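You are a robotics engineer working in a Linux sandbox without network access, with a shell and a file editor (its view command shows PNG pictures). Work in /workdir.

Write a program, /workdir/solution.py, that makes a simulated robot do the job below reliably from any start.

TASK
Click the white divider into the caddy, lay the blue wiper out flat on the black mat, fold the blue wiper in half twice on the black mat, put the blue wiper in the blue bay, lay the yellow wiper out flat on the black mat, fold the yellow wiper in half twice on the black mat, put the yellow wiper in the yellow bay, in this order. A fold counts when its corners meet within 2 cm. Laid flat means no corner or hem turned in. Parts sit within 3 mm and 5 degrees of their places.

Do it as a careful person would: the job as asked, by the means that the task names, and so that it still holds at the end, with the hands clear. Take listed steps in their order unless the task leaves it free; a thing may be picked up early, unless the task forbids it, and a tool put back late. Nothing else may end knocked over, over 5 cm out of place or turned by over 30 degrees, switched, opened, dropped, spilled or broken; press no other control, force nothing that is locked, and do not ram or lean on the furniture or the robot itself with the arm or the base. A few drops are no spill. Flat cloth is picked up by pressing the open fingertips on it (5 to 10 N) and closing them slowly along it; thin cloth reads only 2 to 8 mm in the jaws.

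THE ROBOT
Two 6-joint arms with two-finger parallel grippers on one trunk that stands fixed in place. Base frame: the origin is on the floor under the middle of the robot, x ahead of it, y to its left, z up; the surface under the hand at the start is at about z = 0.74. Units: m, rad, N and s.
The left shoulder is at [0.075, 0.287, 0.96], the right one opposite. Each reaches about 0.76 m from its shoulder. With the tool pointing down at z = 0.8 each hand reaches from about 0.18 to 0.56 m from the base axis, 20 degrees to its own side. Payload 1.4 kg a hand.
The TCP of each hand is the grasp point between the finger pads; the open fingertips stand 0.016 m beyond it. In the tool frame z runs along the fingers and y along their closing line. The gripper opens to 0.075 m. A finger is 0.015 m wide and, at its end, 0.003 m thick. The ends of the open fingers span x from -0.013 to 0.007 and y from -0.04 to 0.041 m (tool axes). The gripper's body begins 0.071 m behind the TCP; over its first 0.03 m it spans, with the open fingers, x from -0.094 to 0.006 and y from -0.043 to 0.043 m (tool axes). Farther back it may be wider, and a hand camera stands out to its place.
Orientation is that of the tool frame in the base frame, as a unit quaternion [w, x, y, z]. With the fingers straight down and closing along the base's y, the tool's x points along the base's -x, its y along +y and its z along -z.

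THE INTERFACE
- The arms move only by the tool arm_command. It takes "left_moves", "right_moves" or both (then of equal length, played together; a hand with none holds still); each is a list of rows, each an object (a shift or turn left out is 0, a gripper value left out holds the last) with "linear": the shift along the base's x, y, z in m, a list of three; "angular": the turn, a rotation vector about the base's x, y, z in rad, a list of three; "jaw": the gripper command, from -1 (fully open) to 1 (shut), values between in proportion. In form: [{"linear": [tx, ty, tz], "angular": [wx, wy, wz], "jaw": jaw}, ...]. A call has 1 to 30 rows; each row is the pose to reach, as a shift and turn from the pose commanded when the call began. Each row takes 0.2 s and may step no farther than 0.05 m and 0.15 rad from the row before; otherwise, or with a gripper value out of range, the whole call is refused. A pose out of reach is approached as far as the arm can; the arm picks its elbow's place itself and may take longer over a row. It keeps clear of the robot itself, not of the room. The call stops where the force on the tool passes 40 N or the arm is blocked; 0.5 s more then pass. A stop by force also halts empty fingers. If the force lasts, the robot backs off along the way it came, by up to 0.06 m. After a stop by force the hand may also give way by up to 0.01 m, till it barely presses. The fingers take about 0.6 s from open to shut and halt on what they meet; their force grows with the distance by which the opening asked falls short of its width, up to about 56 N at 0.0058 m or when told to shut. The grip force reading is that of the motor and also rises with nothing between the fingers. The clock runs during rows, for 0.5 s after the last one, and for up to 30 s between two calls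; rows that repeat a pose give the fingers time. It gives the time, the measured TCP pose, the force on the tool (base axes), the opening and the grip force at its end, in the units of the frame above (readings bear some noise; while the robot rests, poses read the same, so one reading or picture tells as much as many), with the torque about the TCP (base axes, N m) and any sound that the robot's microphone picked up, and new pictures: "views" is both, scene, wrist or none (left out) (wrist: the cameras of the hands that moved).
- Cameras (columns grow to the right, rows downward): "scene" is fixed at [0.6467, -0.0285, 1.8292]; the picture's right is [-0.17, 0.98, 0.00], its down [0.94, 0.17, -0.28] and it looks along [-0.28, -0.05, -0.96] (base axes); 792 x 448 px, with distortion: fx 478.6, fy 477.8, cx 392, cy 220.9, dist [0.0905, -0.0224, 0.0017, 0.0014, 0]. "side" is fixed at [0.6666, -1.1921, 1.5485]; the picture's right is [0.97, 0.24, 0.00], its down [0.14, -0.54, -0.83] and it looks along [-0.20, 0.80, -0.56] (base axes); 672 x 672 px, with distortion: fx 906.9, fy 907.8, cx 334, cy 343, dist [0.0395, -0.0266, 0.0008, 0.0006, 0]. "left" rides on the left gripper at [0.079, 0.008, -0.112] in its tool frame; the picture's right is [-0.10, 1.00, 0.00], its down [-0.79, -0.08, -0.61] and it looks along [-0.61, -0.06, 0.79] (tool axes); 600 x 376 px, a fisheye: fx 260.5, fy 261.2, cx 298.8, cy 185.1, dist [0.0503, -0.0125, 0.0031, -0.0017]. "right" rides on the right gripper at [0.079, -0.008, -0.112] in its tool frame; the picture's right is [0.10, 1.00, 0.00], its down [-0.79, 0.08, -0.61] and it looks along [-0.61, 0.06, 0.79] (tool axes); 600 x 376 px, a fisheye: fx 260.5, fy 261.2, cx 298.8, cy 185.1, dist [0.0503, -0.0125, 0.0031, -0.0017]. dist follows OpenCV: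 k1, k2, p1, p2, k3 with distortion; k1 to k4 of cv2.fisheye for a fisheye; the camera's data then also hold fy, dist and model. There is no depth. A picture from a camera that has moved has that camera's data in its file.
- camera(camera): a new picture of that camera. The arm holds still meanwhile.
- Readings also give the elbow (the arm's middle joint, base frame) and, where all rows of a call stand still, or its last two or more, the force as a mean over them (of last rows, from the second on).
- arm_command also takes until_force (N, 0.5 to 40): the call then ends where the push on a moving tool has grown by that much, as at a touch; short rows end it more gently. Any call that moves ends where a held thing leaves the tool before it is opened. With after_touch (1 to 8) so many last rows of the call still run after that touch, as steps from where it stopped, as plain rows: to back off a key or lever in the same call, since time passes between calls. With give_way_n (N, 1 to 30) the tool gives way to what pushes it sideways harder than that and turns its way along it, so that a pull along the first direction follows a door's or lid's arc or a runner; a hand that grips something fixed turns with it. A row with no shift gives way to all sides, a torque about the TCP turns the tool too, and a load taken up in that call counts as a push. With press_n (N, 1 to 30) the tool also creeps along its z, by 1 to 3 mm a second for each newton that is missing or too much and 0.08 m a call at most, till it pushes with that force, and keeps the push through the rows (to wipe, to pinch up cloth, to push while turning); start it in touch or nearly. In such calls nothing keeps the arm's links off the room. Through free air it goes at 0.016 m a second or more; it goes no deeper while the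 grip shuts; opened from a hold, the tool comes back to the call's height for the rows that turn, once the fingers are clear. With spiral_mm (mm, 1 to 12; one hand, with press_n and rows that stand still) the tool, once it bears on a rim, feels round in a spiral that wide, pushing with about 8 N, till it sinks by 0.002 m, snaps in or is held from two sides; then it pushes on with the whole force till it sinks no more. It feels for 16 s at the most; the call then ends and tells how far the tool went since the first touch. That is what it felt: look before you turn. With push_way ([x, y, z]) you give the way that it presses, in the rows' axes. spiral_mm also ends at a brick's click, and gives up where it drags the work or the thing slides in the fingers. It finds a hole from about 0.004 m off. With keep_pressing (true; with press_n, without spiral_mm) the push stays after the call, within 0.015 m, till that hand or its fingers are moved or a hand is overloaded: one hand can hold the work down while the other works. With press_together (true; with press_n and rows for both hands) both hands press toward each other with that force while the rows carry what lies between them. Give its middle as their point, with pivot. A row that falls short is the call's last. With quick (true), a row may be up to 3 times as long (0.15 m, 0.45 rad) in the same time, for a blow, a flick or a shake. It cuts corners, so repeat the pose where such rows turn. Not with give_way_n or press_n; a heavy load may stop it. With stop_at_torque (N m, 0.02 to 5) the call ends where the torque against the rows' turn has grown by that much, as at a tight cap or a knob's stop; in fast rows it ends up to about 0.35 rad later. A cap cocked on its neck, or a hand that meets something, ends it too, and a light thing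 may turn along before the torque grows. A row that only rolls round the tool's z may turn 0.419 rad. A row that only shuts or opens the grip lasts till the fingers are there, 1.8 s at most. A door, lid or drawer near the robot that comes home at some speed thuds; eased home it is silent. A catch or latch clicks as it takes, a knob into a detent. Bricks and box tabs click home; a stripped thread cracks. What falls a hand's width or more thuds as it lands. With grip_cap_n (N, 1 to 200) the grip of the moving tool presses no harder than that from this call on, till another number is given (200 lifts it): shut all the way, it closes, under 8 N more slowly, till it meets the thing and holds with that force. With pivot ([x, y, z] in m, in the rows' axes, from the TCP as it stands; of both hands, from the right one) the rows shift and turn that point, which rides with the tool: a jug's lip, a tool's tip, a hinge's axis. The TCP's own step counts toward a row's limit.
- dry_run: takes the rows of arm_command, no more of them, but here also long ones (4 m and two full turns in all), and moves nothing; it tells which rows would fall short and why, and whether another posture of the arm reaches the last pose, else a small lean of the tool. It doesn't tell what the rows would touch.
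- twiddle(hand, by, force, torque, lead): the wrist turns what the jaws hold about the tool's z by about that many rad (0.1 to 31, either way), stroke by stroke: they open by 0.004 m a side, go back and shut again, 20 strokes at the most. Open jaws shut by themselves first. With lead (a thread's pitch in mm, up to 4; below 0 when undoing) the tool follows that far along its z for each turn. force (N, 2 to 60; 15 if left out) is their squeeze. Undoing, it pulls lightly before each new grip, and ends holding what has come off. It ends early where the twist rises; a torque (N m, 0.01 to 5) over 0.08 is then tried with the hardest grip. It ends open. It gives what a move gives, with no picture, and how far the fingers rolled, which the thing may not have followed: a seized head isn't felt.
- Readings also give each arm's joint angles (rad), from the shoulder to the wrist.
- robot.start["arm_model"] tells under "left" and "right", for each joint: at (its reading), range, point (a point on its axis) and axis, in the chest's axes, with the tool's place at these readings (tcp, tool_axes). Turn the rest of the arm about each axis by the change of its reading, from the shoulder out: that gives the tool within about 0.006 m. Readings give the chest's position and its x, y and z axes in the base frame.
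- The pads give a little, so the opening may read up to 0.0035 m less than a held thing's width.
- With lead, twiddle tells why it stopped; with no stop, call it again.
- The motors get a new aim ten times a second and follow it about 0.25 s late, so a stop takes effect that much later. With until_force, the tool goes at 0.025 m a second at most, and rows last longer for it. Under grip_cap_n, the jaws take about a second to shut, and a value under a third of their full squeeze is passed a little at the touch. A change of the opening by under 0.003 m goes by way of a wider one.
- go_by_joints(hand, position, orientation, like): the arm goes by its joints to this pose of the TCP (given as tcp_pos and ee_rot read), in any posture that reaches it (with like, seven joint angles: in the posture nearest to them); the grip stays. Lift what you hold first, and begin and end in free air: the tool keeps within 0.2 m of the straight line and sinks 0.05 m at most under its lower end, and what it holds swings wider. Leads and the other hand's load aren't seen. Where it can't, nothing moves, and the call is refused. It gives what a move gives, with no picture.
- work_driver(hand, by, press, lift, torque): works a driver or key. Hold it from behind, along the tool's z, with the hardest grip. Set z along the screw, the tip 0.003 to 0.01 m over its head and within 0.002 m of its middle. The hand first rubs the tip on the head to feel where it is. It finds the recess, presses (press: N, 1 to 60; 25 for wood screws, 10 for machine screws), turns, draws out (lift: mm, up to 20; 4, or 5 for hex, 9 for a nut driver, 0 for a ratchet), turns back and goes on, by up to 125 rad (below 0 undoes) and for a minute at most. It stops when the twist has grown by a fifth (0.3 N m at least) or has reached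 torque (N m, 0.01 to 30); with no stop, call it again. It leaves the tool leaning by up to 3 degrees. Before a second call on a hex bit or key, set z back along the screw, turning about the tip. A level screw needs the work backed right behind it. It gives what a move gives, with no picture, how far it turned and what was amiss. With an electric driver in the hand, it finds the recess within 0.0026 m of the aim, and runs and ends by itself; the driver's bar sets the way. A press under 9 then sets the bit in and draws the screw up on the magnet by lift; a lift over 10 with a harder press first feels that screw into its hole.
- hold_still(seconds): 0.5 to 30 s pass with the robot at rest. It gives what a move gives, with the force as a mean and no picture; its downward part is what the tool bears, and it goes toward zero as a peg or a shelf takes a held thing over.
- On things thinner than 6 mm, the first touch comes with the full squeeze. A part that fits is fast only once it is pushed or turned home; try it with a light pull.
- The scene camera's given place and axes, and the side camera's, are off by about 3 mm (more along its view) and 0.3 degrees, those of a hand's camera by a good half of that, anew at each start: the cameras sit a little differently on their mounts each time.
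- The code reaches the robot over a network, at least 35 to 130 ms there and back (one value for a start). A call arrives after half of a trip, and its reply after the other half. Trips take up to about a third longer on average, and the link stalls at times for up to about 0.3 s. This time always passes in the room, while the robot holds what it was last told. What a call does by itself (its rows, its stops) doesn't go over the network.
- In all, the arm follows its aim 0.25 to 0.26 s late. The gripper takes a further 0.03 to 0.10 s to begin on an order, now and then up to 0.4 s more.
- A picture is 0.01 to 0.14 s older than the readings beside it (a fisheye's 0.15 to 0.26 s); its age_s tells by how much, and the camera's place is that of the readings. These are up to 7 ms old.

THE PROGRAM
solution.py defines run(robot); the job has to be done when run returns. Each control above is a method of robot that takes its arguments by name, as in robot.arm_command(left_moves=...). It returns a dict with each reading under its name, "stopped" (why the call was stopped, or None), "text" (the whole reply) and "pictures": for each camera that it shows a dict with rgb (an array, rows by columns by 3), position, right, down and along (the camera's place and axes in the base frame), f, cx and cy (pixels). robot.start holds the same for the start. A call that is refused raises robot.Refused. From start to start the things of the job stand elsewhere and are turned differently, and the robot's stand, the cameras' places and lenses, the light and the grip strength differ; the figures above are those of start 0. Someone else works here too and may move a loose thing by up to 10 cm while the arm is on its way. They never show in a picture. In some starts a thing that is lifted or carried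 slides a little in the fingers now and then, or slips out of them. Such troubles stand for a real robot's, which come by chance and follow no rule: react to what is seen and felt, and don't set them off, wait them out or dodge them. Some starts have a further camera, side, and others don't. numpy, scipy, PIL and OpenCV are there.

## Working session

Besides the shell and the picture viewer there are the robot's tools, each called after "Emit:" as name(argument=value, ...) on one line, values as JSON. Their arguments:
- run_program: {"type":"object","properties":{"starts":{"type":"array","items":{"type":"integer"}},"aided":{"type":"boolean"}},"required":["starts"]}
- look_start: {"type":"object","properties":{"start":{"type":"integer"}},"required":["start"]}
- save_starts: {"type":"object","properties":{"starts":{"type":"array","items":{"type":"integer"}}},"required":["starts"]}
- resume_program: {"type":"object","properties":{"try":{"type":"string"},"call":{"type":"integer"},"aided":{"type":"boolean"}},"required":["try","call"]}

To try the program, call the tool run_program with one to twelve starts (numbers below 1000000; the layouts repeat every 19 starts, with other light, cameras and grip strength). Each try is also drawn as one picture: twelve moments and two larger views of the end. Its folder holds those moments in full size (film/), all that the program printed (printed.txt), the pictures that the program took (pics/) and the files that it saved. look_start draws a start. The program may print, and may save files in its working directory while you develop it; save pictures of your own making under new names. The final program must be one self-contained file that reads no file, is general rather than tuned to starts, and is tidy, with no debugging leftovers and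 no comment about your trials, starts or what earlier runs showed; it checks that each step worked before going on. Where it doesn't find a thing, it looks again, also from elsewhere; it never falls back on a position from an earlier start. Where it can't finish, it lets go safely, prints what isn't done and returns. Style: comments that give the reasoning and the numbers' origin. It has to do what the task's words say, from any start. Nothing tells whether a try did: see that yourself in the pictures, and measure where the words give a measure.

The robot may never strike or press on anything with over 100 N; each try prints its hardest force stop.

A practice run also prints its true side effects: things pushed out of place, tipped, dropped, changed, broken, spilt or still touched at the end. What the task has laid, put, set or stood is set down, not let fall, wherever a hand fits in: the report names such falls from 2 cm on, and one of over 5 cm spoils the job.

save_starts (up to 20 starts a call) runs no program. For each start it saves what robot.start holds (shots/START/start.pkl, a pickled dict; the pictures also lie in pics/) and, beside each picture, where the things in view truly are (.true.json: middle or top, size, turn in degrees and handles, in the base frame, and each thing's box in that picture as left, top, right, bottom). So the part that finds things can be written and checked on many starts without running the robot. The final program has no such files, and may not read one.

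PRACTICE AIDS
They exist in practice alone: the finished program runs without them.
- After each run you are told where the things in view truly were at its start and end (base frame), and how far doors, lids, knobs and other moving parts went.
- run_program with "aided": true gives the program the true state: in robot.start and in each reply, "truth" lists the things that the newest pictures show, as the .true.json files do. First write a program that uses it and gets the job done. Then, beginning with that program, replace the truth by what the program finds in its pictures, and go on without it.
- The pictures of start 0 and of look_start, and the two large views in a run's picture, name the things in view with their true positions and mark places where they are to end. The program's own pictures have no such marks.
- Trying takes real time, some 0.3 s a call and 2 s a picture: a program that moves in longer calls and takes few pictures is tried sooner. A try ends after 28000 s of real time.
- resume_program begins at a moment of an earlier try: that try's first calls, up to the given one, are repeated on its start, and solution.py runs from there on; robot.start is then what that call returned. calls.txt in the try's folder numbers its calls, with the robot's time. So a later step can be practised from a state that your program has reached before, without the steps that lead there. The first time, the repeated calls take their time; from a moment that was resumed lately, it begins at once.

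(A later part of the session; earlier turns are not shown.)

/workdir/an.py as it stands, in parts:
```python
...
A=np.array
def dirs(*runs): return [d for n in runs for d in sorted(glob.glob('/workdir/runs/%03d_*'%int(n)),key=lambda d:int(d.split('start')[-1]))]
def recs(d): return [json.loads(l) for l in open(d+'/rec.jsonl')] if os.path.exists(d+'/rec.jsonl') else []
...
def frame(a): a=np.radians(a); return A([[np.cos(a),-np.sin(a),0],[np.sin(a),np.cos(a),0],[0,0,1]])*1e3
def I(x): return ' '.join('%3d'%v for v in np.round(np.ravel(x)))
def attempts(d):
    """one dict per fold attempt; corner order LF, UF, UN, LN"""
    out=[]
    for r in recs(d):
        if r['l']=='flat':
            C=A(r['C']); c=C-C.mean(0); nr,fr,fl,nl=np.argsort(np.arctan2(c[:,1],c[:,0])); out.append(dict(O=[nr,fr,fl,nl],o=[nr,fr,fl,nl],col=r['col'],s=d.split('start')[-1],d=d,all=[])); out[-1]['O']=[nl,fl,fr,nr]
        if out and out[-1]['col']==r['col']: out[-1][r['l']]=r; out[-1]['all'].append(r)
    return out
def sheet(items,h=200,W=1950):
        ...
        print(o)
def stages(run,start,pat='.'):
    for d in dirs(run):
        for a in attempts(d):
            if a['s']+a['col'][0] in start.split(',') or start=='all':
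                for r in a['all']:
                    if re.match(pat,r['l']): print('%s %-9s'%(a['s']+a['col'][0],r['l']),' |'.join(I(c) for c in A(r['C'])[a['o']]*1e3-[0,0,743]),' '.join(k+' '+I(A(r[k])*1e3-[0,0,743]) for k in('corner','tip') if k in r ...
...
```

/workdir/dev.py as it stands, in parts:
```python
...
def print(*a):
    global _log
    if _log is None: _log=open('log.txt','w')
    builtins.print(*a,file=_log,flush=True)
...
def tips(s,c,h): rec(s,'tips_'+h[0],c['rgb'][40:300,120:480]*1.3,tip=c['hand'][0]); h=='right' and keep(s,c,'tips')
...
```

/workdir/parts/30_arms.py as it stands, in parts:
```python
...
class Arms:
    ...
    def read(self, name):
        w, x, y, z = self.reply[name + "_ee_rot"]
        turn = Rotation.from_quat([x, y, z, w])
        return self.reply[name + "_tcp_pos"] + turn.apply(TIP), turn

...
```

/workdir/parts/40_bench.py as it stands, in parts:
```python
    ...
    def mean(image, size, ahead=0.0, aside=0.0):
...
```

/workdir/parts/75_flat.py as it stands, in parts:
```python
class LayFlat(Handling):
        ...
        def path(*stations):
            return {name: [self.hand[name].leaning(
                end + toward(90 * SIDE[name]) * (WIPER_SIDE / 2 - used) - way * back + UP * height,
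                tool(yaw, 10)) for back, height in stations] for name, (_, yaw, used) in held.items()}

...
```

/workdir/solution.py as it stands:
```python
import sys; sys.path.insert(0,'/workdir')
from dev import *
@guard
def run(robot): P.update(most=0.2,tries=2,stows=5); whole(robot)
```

```bash
cd /workdir && cat tmp/80_fold_over.py | sed -n '/class SecondFold/,$p' | head -70; for n in $(seq 165 200); do for d in runs/$(printf %03d $n)_*; do echo "$(basename $d): $(tail -n +4 $d/solution.py | tr '\n' ' ' | cut -c1-110) :: $(grep '^RES' $d/log.txt | tail -1 | cut -c1-90)"; done; done
```

```text
class SecondFold(Handling):
    """Scoop up the strip's near end and lay it on the far end, where the hands see that lie.

    A pinch would get the upper ply alone; a finger that sweeps along the mat pushes both.
    """

    STRIP = np.array([0.44, -0.03, MAT_Z])  # here both hands reach both ends from their sides
    BITE = 0.034  # the inner ply of the loop needs 6 mm more than a single one
    # The grippers' bodies stick out toward each other: their tilts must add up to 48 degrees.
    # The one on the open side stands nearly upright, so that its whole tip sweeps the mat.
    TILT = {"left": 40, "right": 8}
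    INSET = {"left": MARGIN, "right": MARGIN + 0.003}

    def run(self):
        quad = self.line_up()
        self.scoop({name: Scoop(self.spot(name, corner, quad.angle, self.BITE, PLY), quad.angle + 180,
                                quad.angle - 90 * SIDE[name], self.TILT[name], self.BITE + 0.004)
                    for name, corner in zip(HANDS, quad.corners[[3, 0]])}, force=P["F"])
        DEBUG("held", self)
        self.turn_over(quad)

    def line_up(self):
        """Turn the strip clockwise to lie straight ahead, with its open side on the right."""
        wish = np.maximum(self.STRIP, self.bench.mat - [1, 0.04, 1])  # room beside the caddy
        place = self.on_mat(wish, WIPER_SIDE - 0.02, WIPER_SIDE / 2)
        for _ in range(4):
            quad = Quad(self.see())
            angle = quad.angle + 90 * (quad.sides[1] > quad.sides[0])
            print("TEST strip", (quad.sides * 1e3).round(), (quad.bluntness * 1e3).round(), round(quad.waviness * 1e3), round(angle), quad.middle - place)
            DEBUG("strip", self)
            if abs(angle) < 8 and np.all(abs(quad.middle - place) < (0.015, 0.02, 1)):
                return quad
            self.turn(quad.middle, place, quad.middle + spun([[0.07, 0.04, 0], [-0.09, -0.04, 0]], angle),
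                      -angle)
        raise Trouble("the strip cannot be turned")

    def spot(self, name, corner, angle, ahead, height):
        return at(corner, MAT_Z) + spun([ahead, -SIDE[name] * self.INSET[name], height], angle)

    def path(self, corners, *stations):
        angle = heading(corners[0] - corners[1]) - 90
        return {name: [self.hand[name].leaning(self.spot(name, corner, angle, *station),
                                               tool(angle - 90 * SIDE[name], self.TILT[name]))
                       for station in stations] for name, corner in zip(HANDS, corners)}

    def lying_corner(self, name, guess):
        """The far corner on a hand's side, as that hand's camera shows it."""
        cam = self.arms.look(name)
        view = TopView(cam, guess - 0.06, guess + 0.06, MAT_Z + PLY, 0.001)
        points = view.points[morph(cloth_mask(view, self.colour), cv2.MORPH_OPEN, 1)]
        need(len(points) > 100, "the far end is not in view")
        corner = points[np.argmax(points @ [1, SIDE[name], 0])]
        print("TEST free", name, ((corner - guess) * 1e3).round())
        DEBUG("free", self, cam, name)
        return corner

    def turn_over(self, quad):
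        arms, half = self.arms, WIPER_SIDE / 2
        # Lifting the near end also draws the far one in, to where the hands reach it upright.
        ends = rectangle(self.on_mat(at((0.42, quad.middle[1]), MAT_Z), half, half),
                         half, quad.sides[3], 0)[[2, 1]]
        arms.rise(HANDS, 0.02, speed=0.06)
        self.carry(self.path(ends, (-half - 0.05, 0.13), (-half, half - self.BITE + 0.015)),
                   speed=0.07, views="wrist")
        arms.settle(HANDS)
        ends = [self.lying_corner(name, end) for name, end in zip(HANDS, ends)]
        ends[0] = ends[1] + unit(ends[0] - ends[1]) * quad.sides[3]
        DEBUG("half", self)
        ahead = P["over"] - self.BITE
        self.carry(self.path(ends, (ahead - 0.055, 0.09), (ahead - 0.01, 0.04), (ahead, 0.018)),
165_start109: def run(robot):     s=lab(robot); s.anchor(); C=s.C()     x0=C[:,0].max()+0.018; d=x0-0.007-(C[:,0].min()-0.00 :: RES end        38  -87  5 |   42  -85  5 |   58  -70  3 |   73  -68  1 = 40 top 20
166_start42: def run(robot):     s=lab(robot); s.anchor(); C=s.C()     x0=C[:,0].max()+0.018; d=x0-0.007-(C[:,0].min()-0.00 :: RES end        59  -68  5 |   78  -70  3 |   54  -76  2 |   64  -74  1 = 25 top 25
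167_start42: def run(robot):     fix_start(robot); s=SecondFold(Workplace(robot),'yellow' if seed()==63 else 'blue'); centr :: RES end         0    0   1 |   10   17  11 |  -64  -10   1 |  -26  -19   1 = 79 top 30 ope
168_start63: def run(robot):     fix_start(robot); s=SecondFold(Workplace(robot),'yellow' if seed()==63 else 'blue'); centr :: RES end         0    0  11 |    1    7   7 |   -4   15   4 |  -21   -1   2 = 24 top 21 ope
169_start42: def run(robot):     fix_start(robot); s=SecondFold(Workplace(robot),'yellow' if seed()==63 else 'blue'); centr :: RES half        0    0   3 |   17    4   1 |  -26  -19   1 |  -15  -14   1 = 50 top 117 op
170_start63: def run(robot):     fix_start(robot); s=SecondFold(Workplace(robot),'yellow' if seed()==63 else 'blue'); centr :: RES half        0    0   3 |   -2   14   3 |   -6   12   1 |  -41    0   1 = 42 top 133 op
171_start2: def run(robot):     fix_start(robot); s=SecondFold(Workplace(robot),'yellow' if seed()==63 else 'blue'); centr :: RES end         0    0   1 |   10   24   1 |   -4    2   1 |  -25    4   5 = 42 top 30 ope
172_start42: def run(robot): fold2_bed(robot,hold={42:0.012,63:0.016,2:0.014}[seed()],bias=0.004)  :: RES end         0    0   1 |   42   31   1 |    5    8  12 |   31   37   1 = 53 top 31 ope
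173_start63: def run(robot): fold2_bed(robot,hold={42:0.012,63:0.016,2:0.014}[seed()],bias=0.004)  :: RES end         0    0  11 |   13   45   4 |  -38   38   1 |  -38   19   1 = 58 top 33 ope
174_start2: def run(robot): fold2_bed(robot,hold={42:0.012,63:0.016,2:0.014}[seed()],bias=0.004)  :: RES end         0    0   1 |   -8    5   1 |  -11   13   1 |  -36    0   1 = 37 top 36 ope
175_start42: def run(robot): fold2_bed(robot)  :: RES end         0    0  12 |  -40    8   1 |   -2    5   7 |    1    4   6 = 43 top 33 ope
176_start63: def run(robot): fold2_bed(robot)  :: RES end         0    0   1 |  -28   41   1 |   10   12   5 |    6   16  21 = 50 top 30 ope
177_start2: def run(robot): fold2_bed(robot)  :: RES end         0    0   2 |  -10    6   4 |   10   13   6 |   -4   10  14 = 21 top 30 ope
178_start42: def run(robot):     if runno()<180: over(robot)     else: spat(robot,[(0,55,3,0),(0,55,6,20),(0,40,6,0)])  :: RES end         0    0   2 |   11    3   1 |   48    4  12 |   15   20  23 = 49 top 31 ope
179_start2: def run(robot):     if runno()<180: over(robot)     else: spat(robot,[(0,55,3,0),(0,55,6,20),(0,40,6,0)])  :: RES end         0    0   3 |    7    6   1 |    4   -2  20 |   20   11  19 = 28 top 23 ope
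180_start42: def run(robot):     if runno()<180: over(robot)     else: spat(robot,[(0,55,3,0),(0,55,6,20),(0,40,6,0)])  :: RES end         0    0   3 |   13   -1   1 | -276   25   5 | -268    6   9 = 291 top 18 op
181_start2: def run(robot): iron(robot)  :: RES end         0    0   1 |   -6   -5   2 |   23    8   9 |   10   -7  12 = 33 top 19 ope
182_start42: def run(robot): over2(robot)  :: RES end         0    0   1 |   13    3   1 |   -4    9  27 |   -6   26  35 = 46 top 35 ope
183_start2: def run(robot): over2(robot)  :: RES end         0    0   3 |    5    3   1 |   -6   -4  16 |    7    0  18 = 20 top 23 ope
184_start63: def run(robot): over2(robot)  :: RES end         0    0   4 |   -3    4   2 |   -2   -5  18 |   23   -4   5 = 28 top 29 ope
185_start106: def run(robot): clampfold(robot)  :: RES alone       0    0  11 |    0    1   1 | -284   -3   9 | -282  -13   8 = 284 top 26 op
186_start106: def run(robot): clampfold(robot)  :: RES end         0    0   9 |    0    2   1 |  -13  -19   1 | -121  -10  24 = 123 top 28 op
187_start42: def run(robot): over2(robot,over=-0.018,back=-0.02)  :: RES end         0    0   2 |   11    2   1 |  -49   11   8 |  -31   24  13 = 62 top 21 ope
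188_start2: def run(robot): over2(robot,over=-0.018,back=-0.02)  :: RES end         0    0   4 |    5    2   1 |  -36   -5  23 |   -5    2  13 = 48 top 23 ope
189_start63: def run(robot): over2(robot,over=-0.018,back=-0.02)  :: RES end         0    0   7 |   -3    3   3 |  -72    3  12 |  -58    3  24 = 73 top 25 ope
190_start42: def run(robot): over2(robot,over=-0.016,pins=(-0.014,0.022))  :: RES end         0    0   1 |   10    3   1 |  -18    4  13 |  -21   20  20 = 41 top 28 ope
191_start2: def run(robot): over2(robot,over=-0.016,pins=(-0.014,0.022))  :: RES end         0    0   4 |    4    3   1 |  -22   -7  19 |   -4    1  22 = 33 top 22 ope
192_start63: def run(robot): over2(robot,over=-0.016,pins=(-0.014,0.022))  :: RES end         0    0   3 |   -2    4   1 |   -6   -3  24 |   -8   -2  11 = 24 top 25 ope
193_start42: def run(robot): SecondFold.INSET['right']=0.018; fold2_bed(robot,bite=0.043,over=0.02)  :: RES end         0    0  13 |  -27    7   1 |  -25    9   3 |  -23   16  14 = 30 top 29 ope
194_start2: def run(robot): SecondFold.INSET['right']=0.018; fold2_bed(robot,bite=0.043,over=0.02)  :: RES end         0    0   2 |  -16   12   1 |  -12   24   3 |  -19   12   1 = 28 top 27 ope
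195_start63: def run(robot): SecondFold.INSET['right']=0.018; fold2_bed(robot,bite=0.043,over=0.02)  :: RES end         0    0   1 |  -34   70   1 |   77  114  20 |  -21   16   1 = 141 top 28 op
196_start104: def run(robot):     fix_start(robot); s=LayFlat(Workplace(robot),'blue'); q=qp(s,'a'); rec(s,'top',top(s,q.mid :: RES a sides [266. 291. 283. 281.] blunt [17. 22. 26. 18.] true sides [260. 274. 274. 281.]
197_start111: def run(robot):     fix_start(robot); s=LayFlat(Workplace(robot),'blue'); q=qp(s,'a'); rec(s,'top',top(s,q.mid :: RES a sides [280. 277. 269. 283.] blunt [26. 12. 34. 10.] true sides [278. 274. 267. 275.]
198_start104: def run(robot):     fix_start(robot); s=LayFlat(Workplace(robot),'blue'); q=qp(s,'a'); a=s.arms     # lift the :: RES b sides [191. 296. 218. 278.] blunt [18. 17. 18. 17.] true sides [173. 278. 207. 281.]
199_start104: def run(robot):     fix_start(robot); s=LayFlat(Workplace(robot),'blue'); q=qp(s,'a')     rub(s,q,(2,1) if see :: RES b sides [270. 287. 257. 271.] blunt [17. 22. 22. 15.] true sides [261. 276. 256. 275.]
200_start111: def run(robot):     fix_start(robot); s=LayFlat(Workplace(robot),'blue'); q=qp(s,'a')     rub(s,q,(2,1) if see :: RES b sides [273. 272. 263. 269.] blunt [26. 13. 28. 10.] true sides [271. 266. 266. 262.]
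```

```bash
cd /workdir && ls -lt tmp/80_* | cut -c30-; grep -l ruck tmp/80_*; f=$(ls -t $(grep -l '"ruck"' tmp/80_*) | head -1); echo $f; sed -n '/class SecondFold/,$p' $f
```

```text
 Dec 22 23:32 tmp/80_fold_zbig.py
 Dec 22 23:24 tmp/80_fold_leftfirst.py
 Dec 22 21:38 tmp/80_fold_seed.py
 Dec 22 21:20 tmp/80_fold_v2.py
 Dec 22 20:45 tmp/80_fold_z2.py
 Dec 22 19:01 tmp/80_fold_mpinch.py
 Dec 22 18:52 tmp/80_fold_over.py
 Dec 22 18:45 tmp/80_fold_mflat.py
 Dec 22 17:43 tmp/80_fold_trace.py
 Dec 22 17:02 tmp/80_fold_zlay.py
tmp/80_fold_leftfirst.py
tmp/80_fold_mflat.py
tmp/80_fold_mpinch.py
tmp/80_fold_seed.py
tmp/80_fold_trace.py
tmp/80_fold_v2.py
tmp/80_fold_leftfirst.py
class SecondFold(Handling):
    """Gather the strip's middle into a ruck, lift it by that, and draw its halves out together."""

    PLIES = 2
    # Lying so, the strip is within both hands' reach from its sides, and of their wrists' roll.
    PLACE, ANGLE = np.array([0.44, -0.03, MAT_Z]), 12
    INSET, WIDE = 0.02, OPEN - 0.001

    def run(self):
        quad = self.line_up()
        self.take_crease(quad)
        drop = self.take_hems(quad)
        self.lay(quad, drop)
        self.check()

    def line_up(self):
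        """Turn the strip clockwise to lie ahead, with its open side on the right."""
        wish = np.maximum(self.PLACE, self.bench.mat - [1, 0.04, 1])  # room beside the caddy
        place = self.on_mat(wish, WIPER_SIDE, WIPER_SIDE / 2)
        for _ in range(4):
            quad = Quad(self.see())
            angle = quad.angle + 90 * (quad.sides[1] > quad.sides[0])
            DEBUG("strip", self, quad)
            if abs(angle - self.ANGLE) < 7 and np.all(abs(quad.middle - place) < (0.015, 0.02, 1)):
                return quad
            spots = quad.middle + spun([[0.07, 0.04, 0], [-0.09, -0.04, 0]], angle)
            self.turn(quad.middle, place, spots, self.ANGLE - angle)
        raise Trouble("the strip cannot be turned")

    def around_tips(self, name, quad):
        """The fingertips' place, and the cloth that the hand sees from there in the strip's axes."""
        cam = self.arms.look(name)
        tip = cam["hand"][0]
        view = TopView(cam, tip - (0.2, 0.11, 0), tip + (0.2, 0.11, 0), MAT_Z + 2 * PLY, 0.0007)
        points = view.points[morph(cloth_mask(view, self.colour), cv2.MORPH_OPEN, 2)]
        need(len(points) > 1000, "the strip is not in view")
        DEBUG("tips", self, cam, name)
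        return tip, spun(points - tip, -quad.angle)

    def centre(self, name, quad, miss, force):
        """Step the pressing fingertips along the strip till miss() says they span its middle."""
        for _ in range(3):
            step = miss()
            if abs(step) < 0.002:
                return
            need(abs(step) < 0.025, "it has been moved")
            tip, turn = self.arms.commanded[name]
            self.arms.glide({name: [(tip + share * step * toward(quad.angle) + height * UP, turn)
                                    for share, height in ((0, 0.012), (1, 0.02), (1, 0.004))]},
                            speed=0.05)
            self.arms.stay([name], [None] * 4, press_n=force, views="wrist")

    def take_crease(self, quad):
        ends = quad.corners[2:]

        def miss():
            """Told once by the landmarks, and once by the strip's two ends where both show."""
            tip, points = self.around_tips("left", quad)
            along = points[np.abs(points[:, 1]) < 0.008, 0]
            told = [(ends.mean(0) - tip) @ toward(quad.angle)]
            if len(along) and abs(np.ptp(along) - quad.sides[2]) < 0.008:
                told.append((along.min() + along.max()) / 2)
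            return np.mean(told)

        spot = self.surface(ends.mean(0) - self.INSET * toward(quad.angle + 90))
        self.touch({"left": (spot, tool(quad.angle - 90, 29))}, self.WIDE, 6)
        self.centre("left", quad, miss, 6)
        self.arms.stay(["left"], [*np.linspace(self.WIDE, 0, 9)[1:], 0, 0], press_n=6)
        self.check_grip(["left"])

    def take_hems(self, quad):
        """Gives the length that is left free on either side of the right hand's grip."""
        arms, across = self.arms, toward(quad.angle + 90)
        held, left = arms.where("left")[0], tool(quad.angle - 90, LOW_TILT)
        self.carry({"left": (held + P["up"] * UP, left)}, speed=0.06)
        right = tool(quad.angle - 90, -35)
        over = at(quad.corners[:2].mean(0) + 0.01 * across, MAT_Z + 0.055)
        need(arms.travel({"right": (over, right)}, gap=self.WIDE, views="wrist"), "a hand could not get there")

        def middle(points):
            return (points[:, 0].min() + points[:, 0].max()) / 2 + P["bias"]

        tip, points = self.around_tips("right", quad)
        hem = max(points[np.abs(points[:, 0] - middle(points) - side * 0.047) < 0.003, 1].min(initial=0.04)
                  for side in (1, -1))
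        spot = at(tip + spun([middle(points), hem + P["inset"], 0], quad.angle), MAT_Z + 0.01)
        need(arms.move({"right": [(spot + height * UP, right) for height in (0.03, 0)]}, speed=0.05),
             "a hand was blocked")
        arms.stay(["right"], [None] * 4, press_n=P["F"], views="wrist")
        self.centre("right", quad, lambda: middle(self.around_tips("right", quad)[1]), P["F"])
        arms.stay(["right"], np.linspace(self.WIDE, 0.036, 6)[1:], press_n=P["F"])
        self.carry({"left": (held + P["pull"] * across + 0.008 * UP, left)}, speed=0.06)
        DEBUG("ruck", self, quad)
        arms.stay(["right"], [*np.linspace(0.036, P["hold"], 4)[1:], P["hold"], P["hold"]], press_n=P["F2"], views="wrist")
        self.check_grip(HANDS)
        points = self.around_tips("right", quad)[1]
        DEBUG("held", self, quad)
        return np.ptp(points[:, 0]) / 2 - 0.004

    def lay(self, quad, drop):
        arms, drops = self.arms, {"left": (WIPER_SIDE - self.WIDE) / 2 + 0.005, "right": drop}
        middle = self.on_mat(at((0.47, quad.middle[1]), MAT_Z), WIPER_SIDE / 2, WIPER_SIDE / 2)
        turns = {"left": tool(quad.angle - 90, 33), "right": tool(quad.angle - 85, -28)}

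        def pose(name, ahead, height, slope):
            """slope: how far the cloth below the grips has swung from hanging to trailing."""
            along = Rotation.from_euler("y", -slope, degrees=True).apply(-UP) * (drops["left"] - drops[name])
            place = along + [ahead, SIDE[name] * (quad.sides[1::2].mean() / 2 - self.INSET), height]
            return self.hand[name].leaning(middle + spun(place, quad.angle),
                                           lean(turns[name], quad.angle + 180, min(slope, P["roll"])))

        def path(*stations):
            return {name: [pose(name, *station) for station in stations] for name in HANDS}

        start = (quad.middle - middle) @ toward(quad.angle)
        self.carry(path((start, 0.08, 0), (start + 0.04, 0.15, 0), (0.125, 0.145, 0)), speed=0.07, rest=4)
        DEBUG("hung2", self)
        self.carry(path((0.1, 0.105, 10), (0.04, 0.08, 25), (-0.03, 0.022, 70), (-0.04, 0.014, 85)), speed=0.07)
        DEBUG("down", self)
        arms.stay(HANDS, [0.022, 0.032, 0.032])
        arms.glide({name: (tip - turn.apply([0, 0, 0.05]), turn) for name, (tip, turn) in arms.commanded.items()},
                   speed=0.05, gap=0.035)
        arms.move({name: self.hand[name].leaning(arms.where(name)[0] + [0, 0.04 * SIDE[name], 0.06],
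                                                 tool(-60, 10)) for name in HANDS})

    def check(self):
        quad = Quad(self.see())
        DEBUG("fold2", self, quad)
        need(quad.sides.max() < P["most"] and self.outline.share > 0.2, "the corners of the second fold do not meet")


P = dict(F=8, F2=8, bias=0.002, up=0.055, inset=0.02, pull=0.012, hold=0, roll=30, most=0.158, tries=5)
```

```bash
cd /workdir && python3 an.py show 164 100b,102y,103y,105b,106b,109b,110y 'ruck|hung2|tips_r|fold2|close' 230
```

```text
01:57:05
```

View /workdir/tmp/a.png

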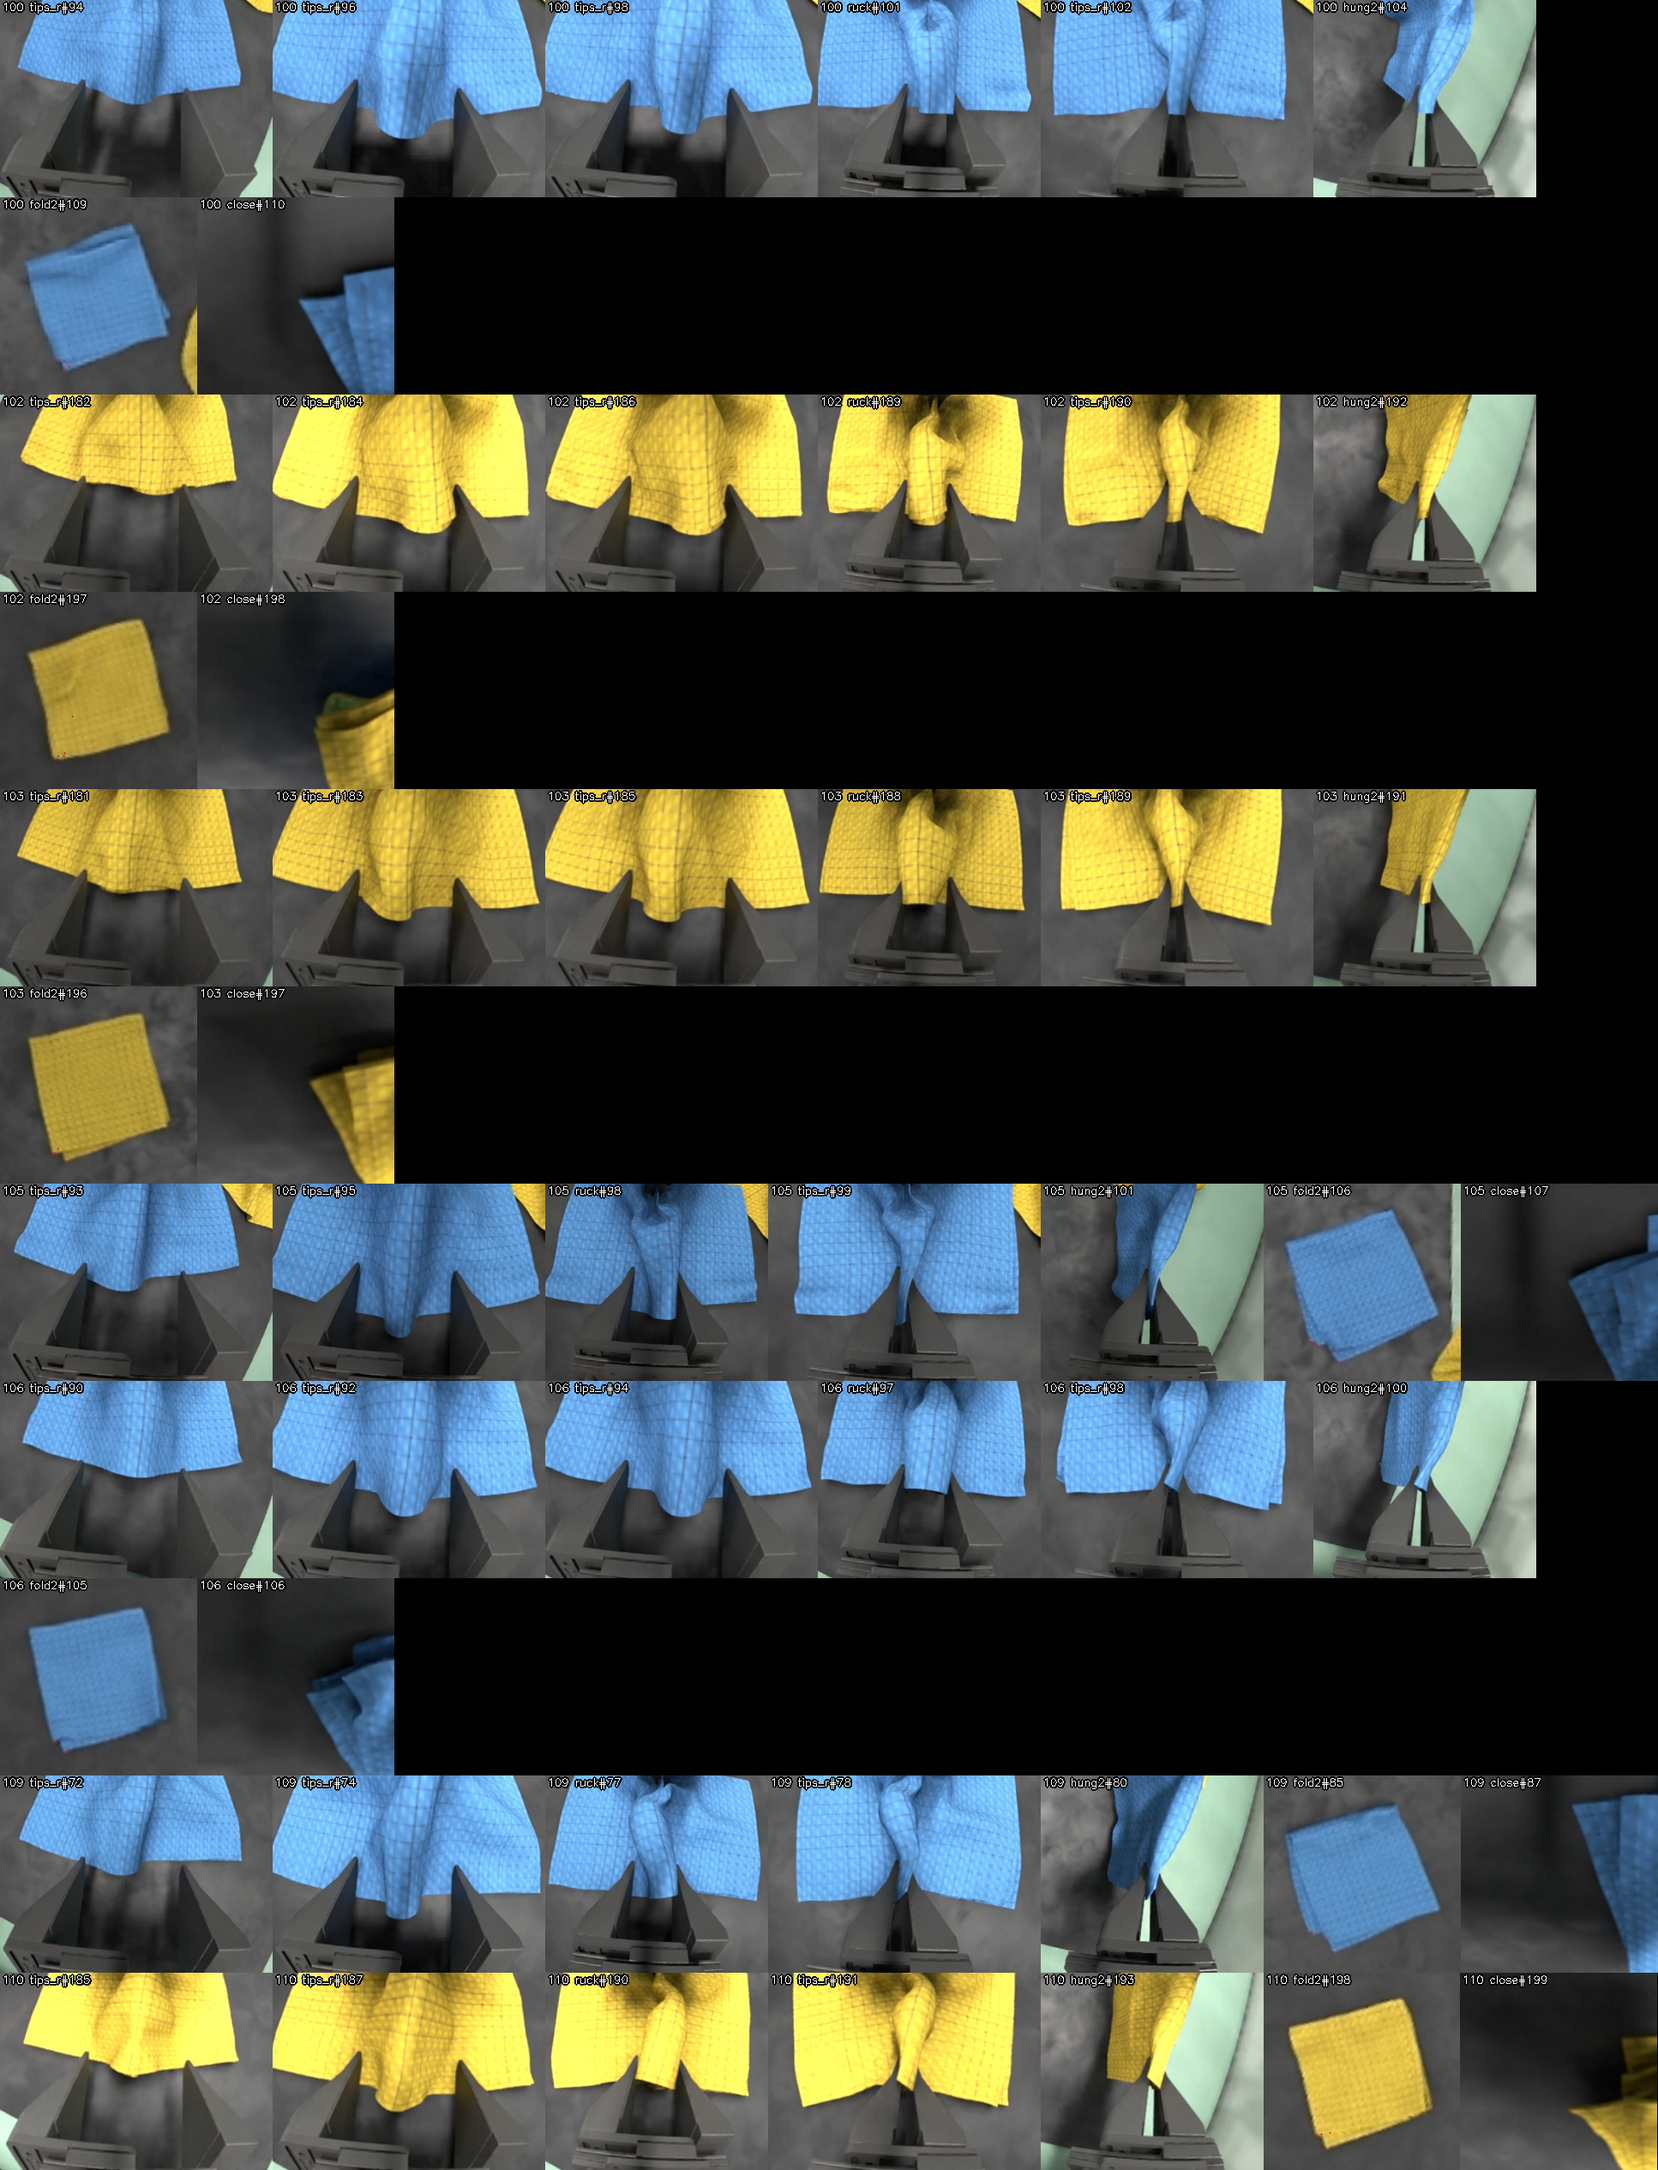

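```bash
cd /workdir && cat > tmp/t.py <<'EOF'
import sys; sys.path.insert(0,'/workdir')
from an import *
print('id | pred L(al,lat) U | hung N-F L(x,lat,z) U | hung U-L far(x,lat,z) near | end N-F L(al,lat) U | hand dist')
for d in dirs(164):
    for a in attempts(d):
        if 'fold2' not in a: continue
        s=a['strip']; B=frame(s['angle']); g=lambda l:A(a[l]['C'])[a['O']]@B
        L=A(a['tips_l']['tip'])@B; R=A(a['tips_r']['tip'])@B; H=g('held')[:,:2]
        u=(L-R)[:2]; D=norm(u); u/=D; n=A([u[1],-u[0]]); c=np.column_stack([np.abs((H-R[:2])@n),(H-R[:2])@u]); U=g('hung2'); E=g('fold2')
        print(a['s']+a['col'][0],'|',I(c[3]-c[0]),',',I(c[2]-c[1]),'|',I(U[3]-U[0]),',',I(U[2]-U[1]),'|',I(U[1]-U[0]),',',I(U[2]-U[3]),'|',I((E[3]-E[0])[:2]),',',I((E[2]-E[1])[:2]),'|',I([D]))
EOF
python3 tmp/t.py
```

```text
id | pred L(al,lat) U | hung N-F L(x,lat,z) U | hung U-L far(x,lat,z) near | end N-F L(al,lat) U | hand dist
100b |   2   9 ,  14   7 | -16  15   2 , -24  17 -13 |   6  -7  17 ,  -2  -6   2 |  -3   7 ,   4   9 |  82
100y |  -8  -8 ,  -8   7 | -23 -19  11 , -29   6  -1 |   5 -19  19 ,  -1   6   7 | -13 -18 , -11   2 |  61
102b |   7  17 ,  24  11 |  -4  19   1 , -25  13 -17 |  18   1  20 ,  -3  -4   2 |   0  24 ,  13  15 |  75
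102y |  13  -5 ,  10  -1 | -11   5 -10 , -24  -5   3 |  -2   5   2 , -14  -5  15 |  -1   9 , -43  24 |  71
103b | -20  -8 ,  21   8 | -15 -13  12 , -26  12 -25 |   4 -30  39 ,  -7  -5   2 | -16  -8 ,  18  11 |  77
103y |  17  13 ,  -2  14 | -12   9 -18 , -34  11  -6 |   4  -8   6 , -19  -5  18 |  14   9 ,  -3   7 |  82
105b | -21   4 ,  -7  -2 | -22 -12  24 , -19 -23   8 |   1   1  17 ,   4 -11   1 | -27 -18 , -19 -23 |  65
105y |  34  30 ,  17  29 | -62  64 -22 , -75  55 -16 |  16  -9   4 ,   3 -18  10 | -14  58 , -23  44 |  80
106b |   2  14 ,  10   6 | -20  15  -1 , -28   2  -7 |  12  -8  18 ,   4 -21  12 |  -1   2 ,  -5  -4 |  80
106y |  -1  22 ,  14  44 | -25 -10  17 , -38  27 -12 |   8 -18  24 ,  -5  18  -5 | -18  -8 ,  -1  26 |  66
109b | -18   6 ,  -4  -2 |  -8 -12  23 , -17 -12   4 |   2  -3  21 ,  -6  -3   2 | -30 -17 , -19 -18 |  73
109y |  -4   3 ,  11   4 | -27  -6  13 , -28 -11  -9 |  -5  16  21 ,  -6  11  -1 | -14  -6 ,  -5 -10 |  62
110b |  -5  14 ,  23  19 |  -7   3   6 , -21  19 -23 |  12 -11  32 ,  -2   5   3 | -16  -2 ,   4   3 |  75
110y | -23  17 ,   1  -3 | -19   4  22 , -23   0 -12 |   2 -10  24 ,  -2 -14 -10 | -17   5 ,  -1  -6 |  78
```

```bash
cd /workdir && for f in mflat mpinch z2 v2 seed trace; do echo "== $f"; sed -n '/class SecondFold/,$p' tmp/80_fold_$f.py | grep -E '"""|# |def ' | cut -c1-150 | head -16; done
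```

```text
== mflat
    """Take the strip's far end flat between the pads, and turn it over like a page.
    """
    STRIP = np.array([0.44, -0.03, MAT_Z])  # here both hands reach both ends from their sides
    WIDE, NARROW = 0.072, 0.04  # between these openings the ruck rises 26 mm
    FLAP = 0.012 + WIDE / 2  # from the ruck's crown to the strip's end
    DEEP = 0.02  # how far the pads reach in from the strip's side
    TILT = 70  # the gripper's body then clears the mat by 2 cm
    def run(self):
    def line_up(self):
        """Turn the strip clockwise to lie straight ahead, with its open side on the right."""
        wish = np.maximum(self.STRIP, self.bench.mat - [1, 0.04, 1])  # room beside the caddy
    def sideways(self, name, angle, roll, tilt=TILT):
        """Fingers pointing across the strip, one above the other, then rolled toward the robot."""
    def take(self, quad):
        def spot(name, inward, height):
        def go(stations, **options):
== mpinch
    STRIP = np.array([0.44, -0.03, MAT_Z])  # here both hands reach it from their sides
    def run(self):
    def line_up(self):
        """Turn the strip clockwise to lie straight ahead, with its open side on the right."""
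        wish = np.maximum(self.STRIP, self.bench.mat - [1, 0.04, 1])  # room beside the caddy
    def take(self, quad):
    def lay(self, quad):
        def path(*stations):
== z2
    """Scoop up the strip's near end and lay it on the far end, where the hands see that lie.
    """
    STRIP = np.array([0.44, -0.03, MAT_Z])  # here both hands reach both ends from their sides
    BITE = 0.044  # the inner ply of the loop needs 6 mm more than a single one
    # The grippers' bodies stick out toward each other: their tilts must add up to 48 degrees.
    # The one on the open side stands nearly upright, so that its whole tip sweeps the mat.
    def run(self):
    def line_up(self):
        """Turn the strip clockwise to lie straight ahead, with its open side on the right."""
        wish = np.maximum(self.STRIP, self.bench.mat - [1, 0.04, 1])  # room beside the caddy
    def spot(self, name, corner, angle, ahead, height):
    def path(self, corners, *stations):
    def lying_corner(self, name, guess):
        """The lying end's corner on a hand's side, as that hand's camera shows it."""
    def lay_in_two(self, quad):
== v2
    STRIP = np.array([0.44, -0.03, MAT_Z])  # here both hands reach it from their sides
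    def run(self):
    def line_up(self):
        """Turn the strip clockwise to lie straight ahead, with its open side on the right."""
        wish = np.maximum(self.STRIP, self.bench.mat - [1, 0.04, 1])  # room beside the caddy
    def off_middle(self, name, angle):
        """How far along the strip the fingertips are from the middle of the side they hold."""
    def take(self, quad):
    def lay(self, quad):
        def path(*stations):
== seed
    STRIP = np.array([0.44, -0.03, MAT_Z])  # here both hands reach it from their sides
    def run(self):
    def line_up(self):
        """Turn the strip clockwise to lie straight ahead, with its open side on the right."""
        wish = np.maximum(self.STRIP, self.bench.mat - [1, 0.04, 1])  # room beside the caddy
    def off_middle(self, name, quad):
        """How far along the strip the fingertips are from the middle of the side they hold."""
    def take(self, quad):
    def lay(self, quad):
        def path(*stations):
== trace
    """Take the strip's far end flat between the pads, and turn it over like a page.
    """
    STRIP = np.array([0.44, -0.03, MAT_Z])  # here both hands reach both ends from their sides
    WIDE, NARROW = 0.072, 0.04  # between these openings the ruck rises 26 mm
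    FLAP = 0.012 + WIDE / 2  # from the ruck's crown to the strip's end
    DEEP = 0.022  # how far the pads reach in from the strip's side
    TILT = 55  # the gripper's body then clears the mat by 2 cm
    def run(self):
    def line_up(self):
        """Turn the strip clockwise to lie straight ahead, with its open side on the right."""
        wish = np.maximum(self.STRIP, self.bench.mat - [1, 0.04, 1])  # room beside the caddy
    def sideways(self, name, angle, roll, tilt=TILT):
        """Fingers pointing across the strip, one above the other, then rolled toward the robot."""
    def take(self, quad):
        """Grip both sides near the far end; gives the points of the sides that are held."""
        def spot(name, back, inward, height):
```

```bash
cd /workdir && for n in $(seq 128 163); do for d in runs/$(printf %03d $n)_*; do echo "$(basename $d | sed s/start//): $(tail -n +4 $d/solution.py | tr '\n' ' ' | sed 's/def run(robot)://; s/  */ /g' | cut -c1-80) :: $(grep '^RES end' $d/log.txt | tail -1 | sed 's/RES end *0 *0//; s/  */ /g' | cut -c1-52)"; done; done
```

```text
128_2: @guard fix_start(robot); w=Workplace(robot); col='blue' if seed()<57 else 'yello :: 
129_42: @guard fix_start(robot); w=Workplace(robot); col='blue' if seed()<57 else 'yello :: 
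130_63: @guard fix_start(robot); w=Workplace(robot); col='blue' if seed()<57 else 'yello :: 
131_63: @guard fix_start(robot); w=Workplace(robot); col='blue' if seed()<57 else 'yello :: 
132_2: @guard fix_start(robot); w=Workplace(robot); col='blue' if seed()<57 else 'yello :: 
133_2: @guard fix_start(robot); w=Workplace(robot); col='blue' if seed()<57 else 'yello :: 
134_42: @guard fix_start(robot); w=Workplace(robot); col='blue' if seed()<57 else 'yello :: 
135_63: @guard fix_start(robot); w=Workplace(robot); col='blue' if seed()<57 else 'yello :: 
136_42: @guard fix_start(robot); w=Workplace(robot); col='blue' if seed()<57 else 'yello :: 
137_63: @guard fix_start(robot); w=Workplace(robot); col='blue' if seed()<57 else 'yello :: 
138_42: @guard fix_start(robot); w=Workplace(robot); col='blue' if seed()<57 else 'yello :: 
139_63: @guard fix_start(robot); w=Workplace(robot); col='blue' if seed()<57 else 'yello :: 
140_42: @guard fix_start(robot); w=Workplace(robot); col='blue' if seed()<57 else 'yello :: 
141_63: @guard fix_start(robot); w=Workplace(robot); col='blue' if seed()<57 else 'yello :: 
142_2: @guard fix_start(robot); w=Workplace(robot); col='blue' if seed()<57 else 'yello :: 
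143_42: @guard fix_start(robot); w=Workplace(robot); col='blue' if seed()<57 else 'yello :: 
144_63: @guard fix_start(robot); w=Workplace(robot); col='blue' if seed()<57 else 'yello :: 
145_2: @guard fix_start(robot); w=Workplace(robot); col='blue' if seed()<57 else 'yello :: 
146_42: @guard fix_start(robot); w=Workplace(robot); col='blue' if seed()<57 else 'yello :: 
147_63: @guard fix_start(robot); w=Workplace(robot); col='blue' if seed()<57 else 'yello :: 
148_2: @guard fix_start(robot); w=Workplace(robot); col='blue' if seed()<57 else 'yello :: 
149_42: @guard fix_start(robot); w=Workplace(robot); col='blue' if seed()<57 else 'yello :: 
150_63: @guard fix_start(robot); w=Workplace(robot); col='blue' if seed()<57 else 'yello :: 
151_63: @guard fix_start(robot); w=Workplace(robot); col='blue' if seed()<57 else 'yello :: 
152_42: @guard fix_start(robot); w=Workplace(robot); col='blue' if seed()<57 else 'yello :: 
153_63: @guard fix_start(robot); w=Workplace(robot); col='blue' if seed()<57 else 'yello :: 
154_42: @guard fix_start(robot); w=Workplace(robot); col='blue' if seed()<57 else 'yello :: 
155_63: @guard fix_start(robot); w=Workplace(robot); col='blue' if seed()<57 else 'yello :: 
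156_42: @guard fix_start(robot); w=Workplace(robot); col='blue' if seed()<57 else 'yello :: 
157_2: @guard fix_start(robot); w=Workplace(robot); col='blue' if seed()<57 else 'yello :: 
158_63: @guard fix_start(robot); w=Workplace(robot); col='blue' if seed()<57 else 'yello :: 
159_42: @guard fix_start(robot); w=Workplace(robot); col='blue' if seed()<57 else 'yello :: 
160_2: @guard fix_start(robot); w=Workplace(robot); col='blue' if seed()<57 else 'yello :: 
161_63: @guard fix_start(robot); w=Workplace(robot); col='blue' if seed()<57 else 'yello :: 
162_42: @guard fix_start(robot); w=Workplace(robot); col='blue' if seed()<57 else 'yello :: 
163_2: @guard fix_start(robot); w=Workplace(robot); col='blue' if seed()<57 else 'yello :: 
```

```bash
cd /workdir && python3 - <<'EOF'
from an import *
def pick(s,col,idx,pat='see'):
    d='runs/217_start%d'%s; R=[r for r in recs(d) if r['col']==col and re.match(pat,r['l']) and 'im' in r]
    return [(d+'/'+R[i]['im'],'%d %s#%d z%s'%(s,R[i]['l'],R[i]['call'],I(A(R[i]['C'])[:,2]*1e3-743).replace('  ',' '))) for i in idx]
sheet(pick(113,'yellow',[0])+pick(117,'blue',[0])+pick(123,'blue',range(5),'see|scoop')+[None]+pick(122,'blue',[12,13,14,17,18,20,22])+[None]+pick(113,'blue',[4,5,6,7])+pick(121,'blue',[10,21])+pick(119,'blue',[1],'see|scoop'),275)
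EOF
```

```text
(no output)
```

View /workdir/tmp/a.png

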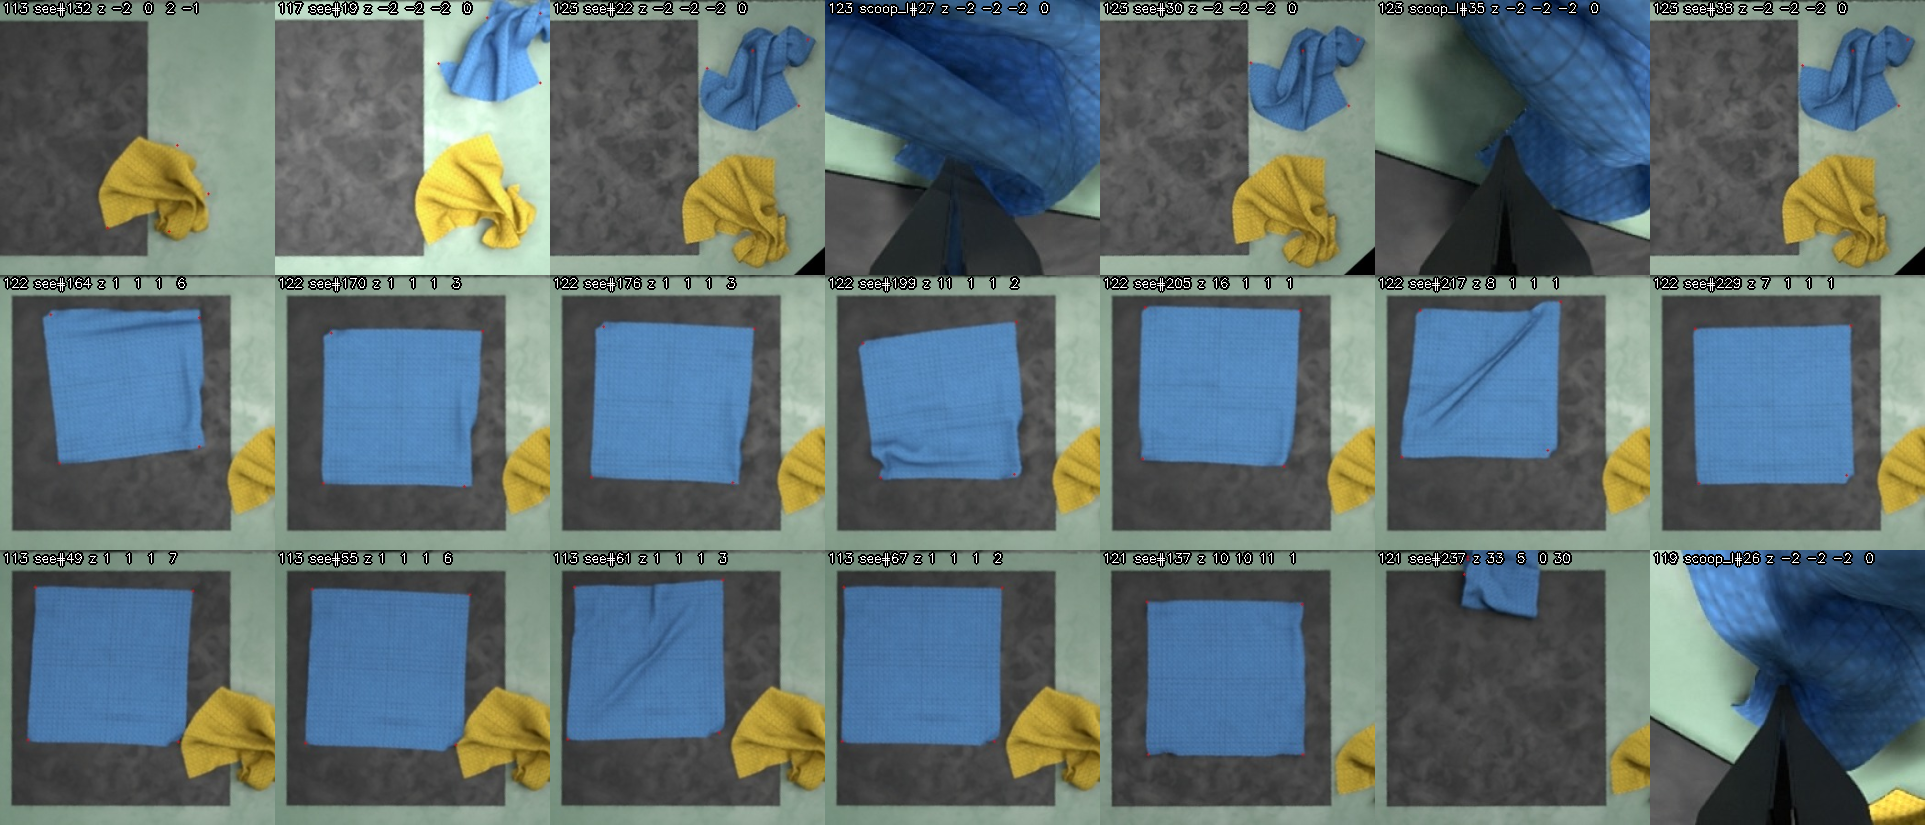

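```bash
cd /workdir && cat >> tmp/x.py <<'EOF'
EOF
python3 - <<'EOF'
s=open('/workdir/an.py').read()
s=s.replace("def stages(",'''def tips(run,n=24):
    """the worst corners of the accepted flat states"""
    it=[]
    for d in dirs(run):
        for a in attempts(d):
            r=a['flat']; Q=A(r['Q']); C=A(r['C']); im=cv2.imread(d+'/'+r['im']); m=Q.mean(0)
            for i,q in enumerate(Q):
                c=C[norm(C-q,axis=1).argmin()]; off=(C-C.mean(0))[norm(C-q,axis=1).argmin()]; inn=(norm((q-m)[:2])-norm(off[:2]))*1e3; y,x=((q+(m-q)*0.06-m)[:2]/0.38*300+150)
                it.append((inn+c[2]*1e3-744,cv2.resize(cv2.getRectSubPix(im,(44,44),(x,y)),(160,160),interpolation=cv2.INTER_CUBIC),'%s%s.%d in%d z%d b%d'%(a['s'],a['col'][0],i,inn,c[2]*1e3-743,r['blunt'][i]*1e3)))
    it.sort(key=lambda x:-x[0]); sheet([x[1:] for x in it[:int(n)]],160)
def stages(''')
open('/workdir/an.py','w').write(s)
EOF
python3 an.py tips 217
```

```text
01:59:12
```

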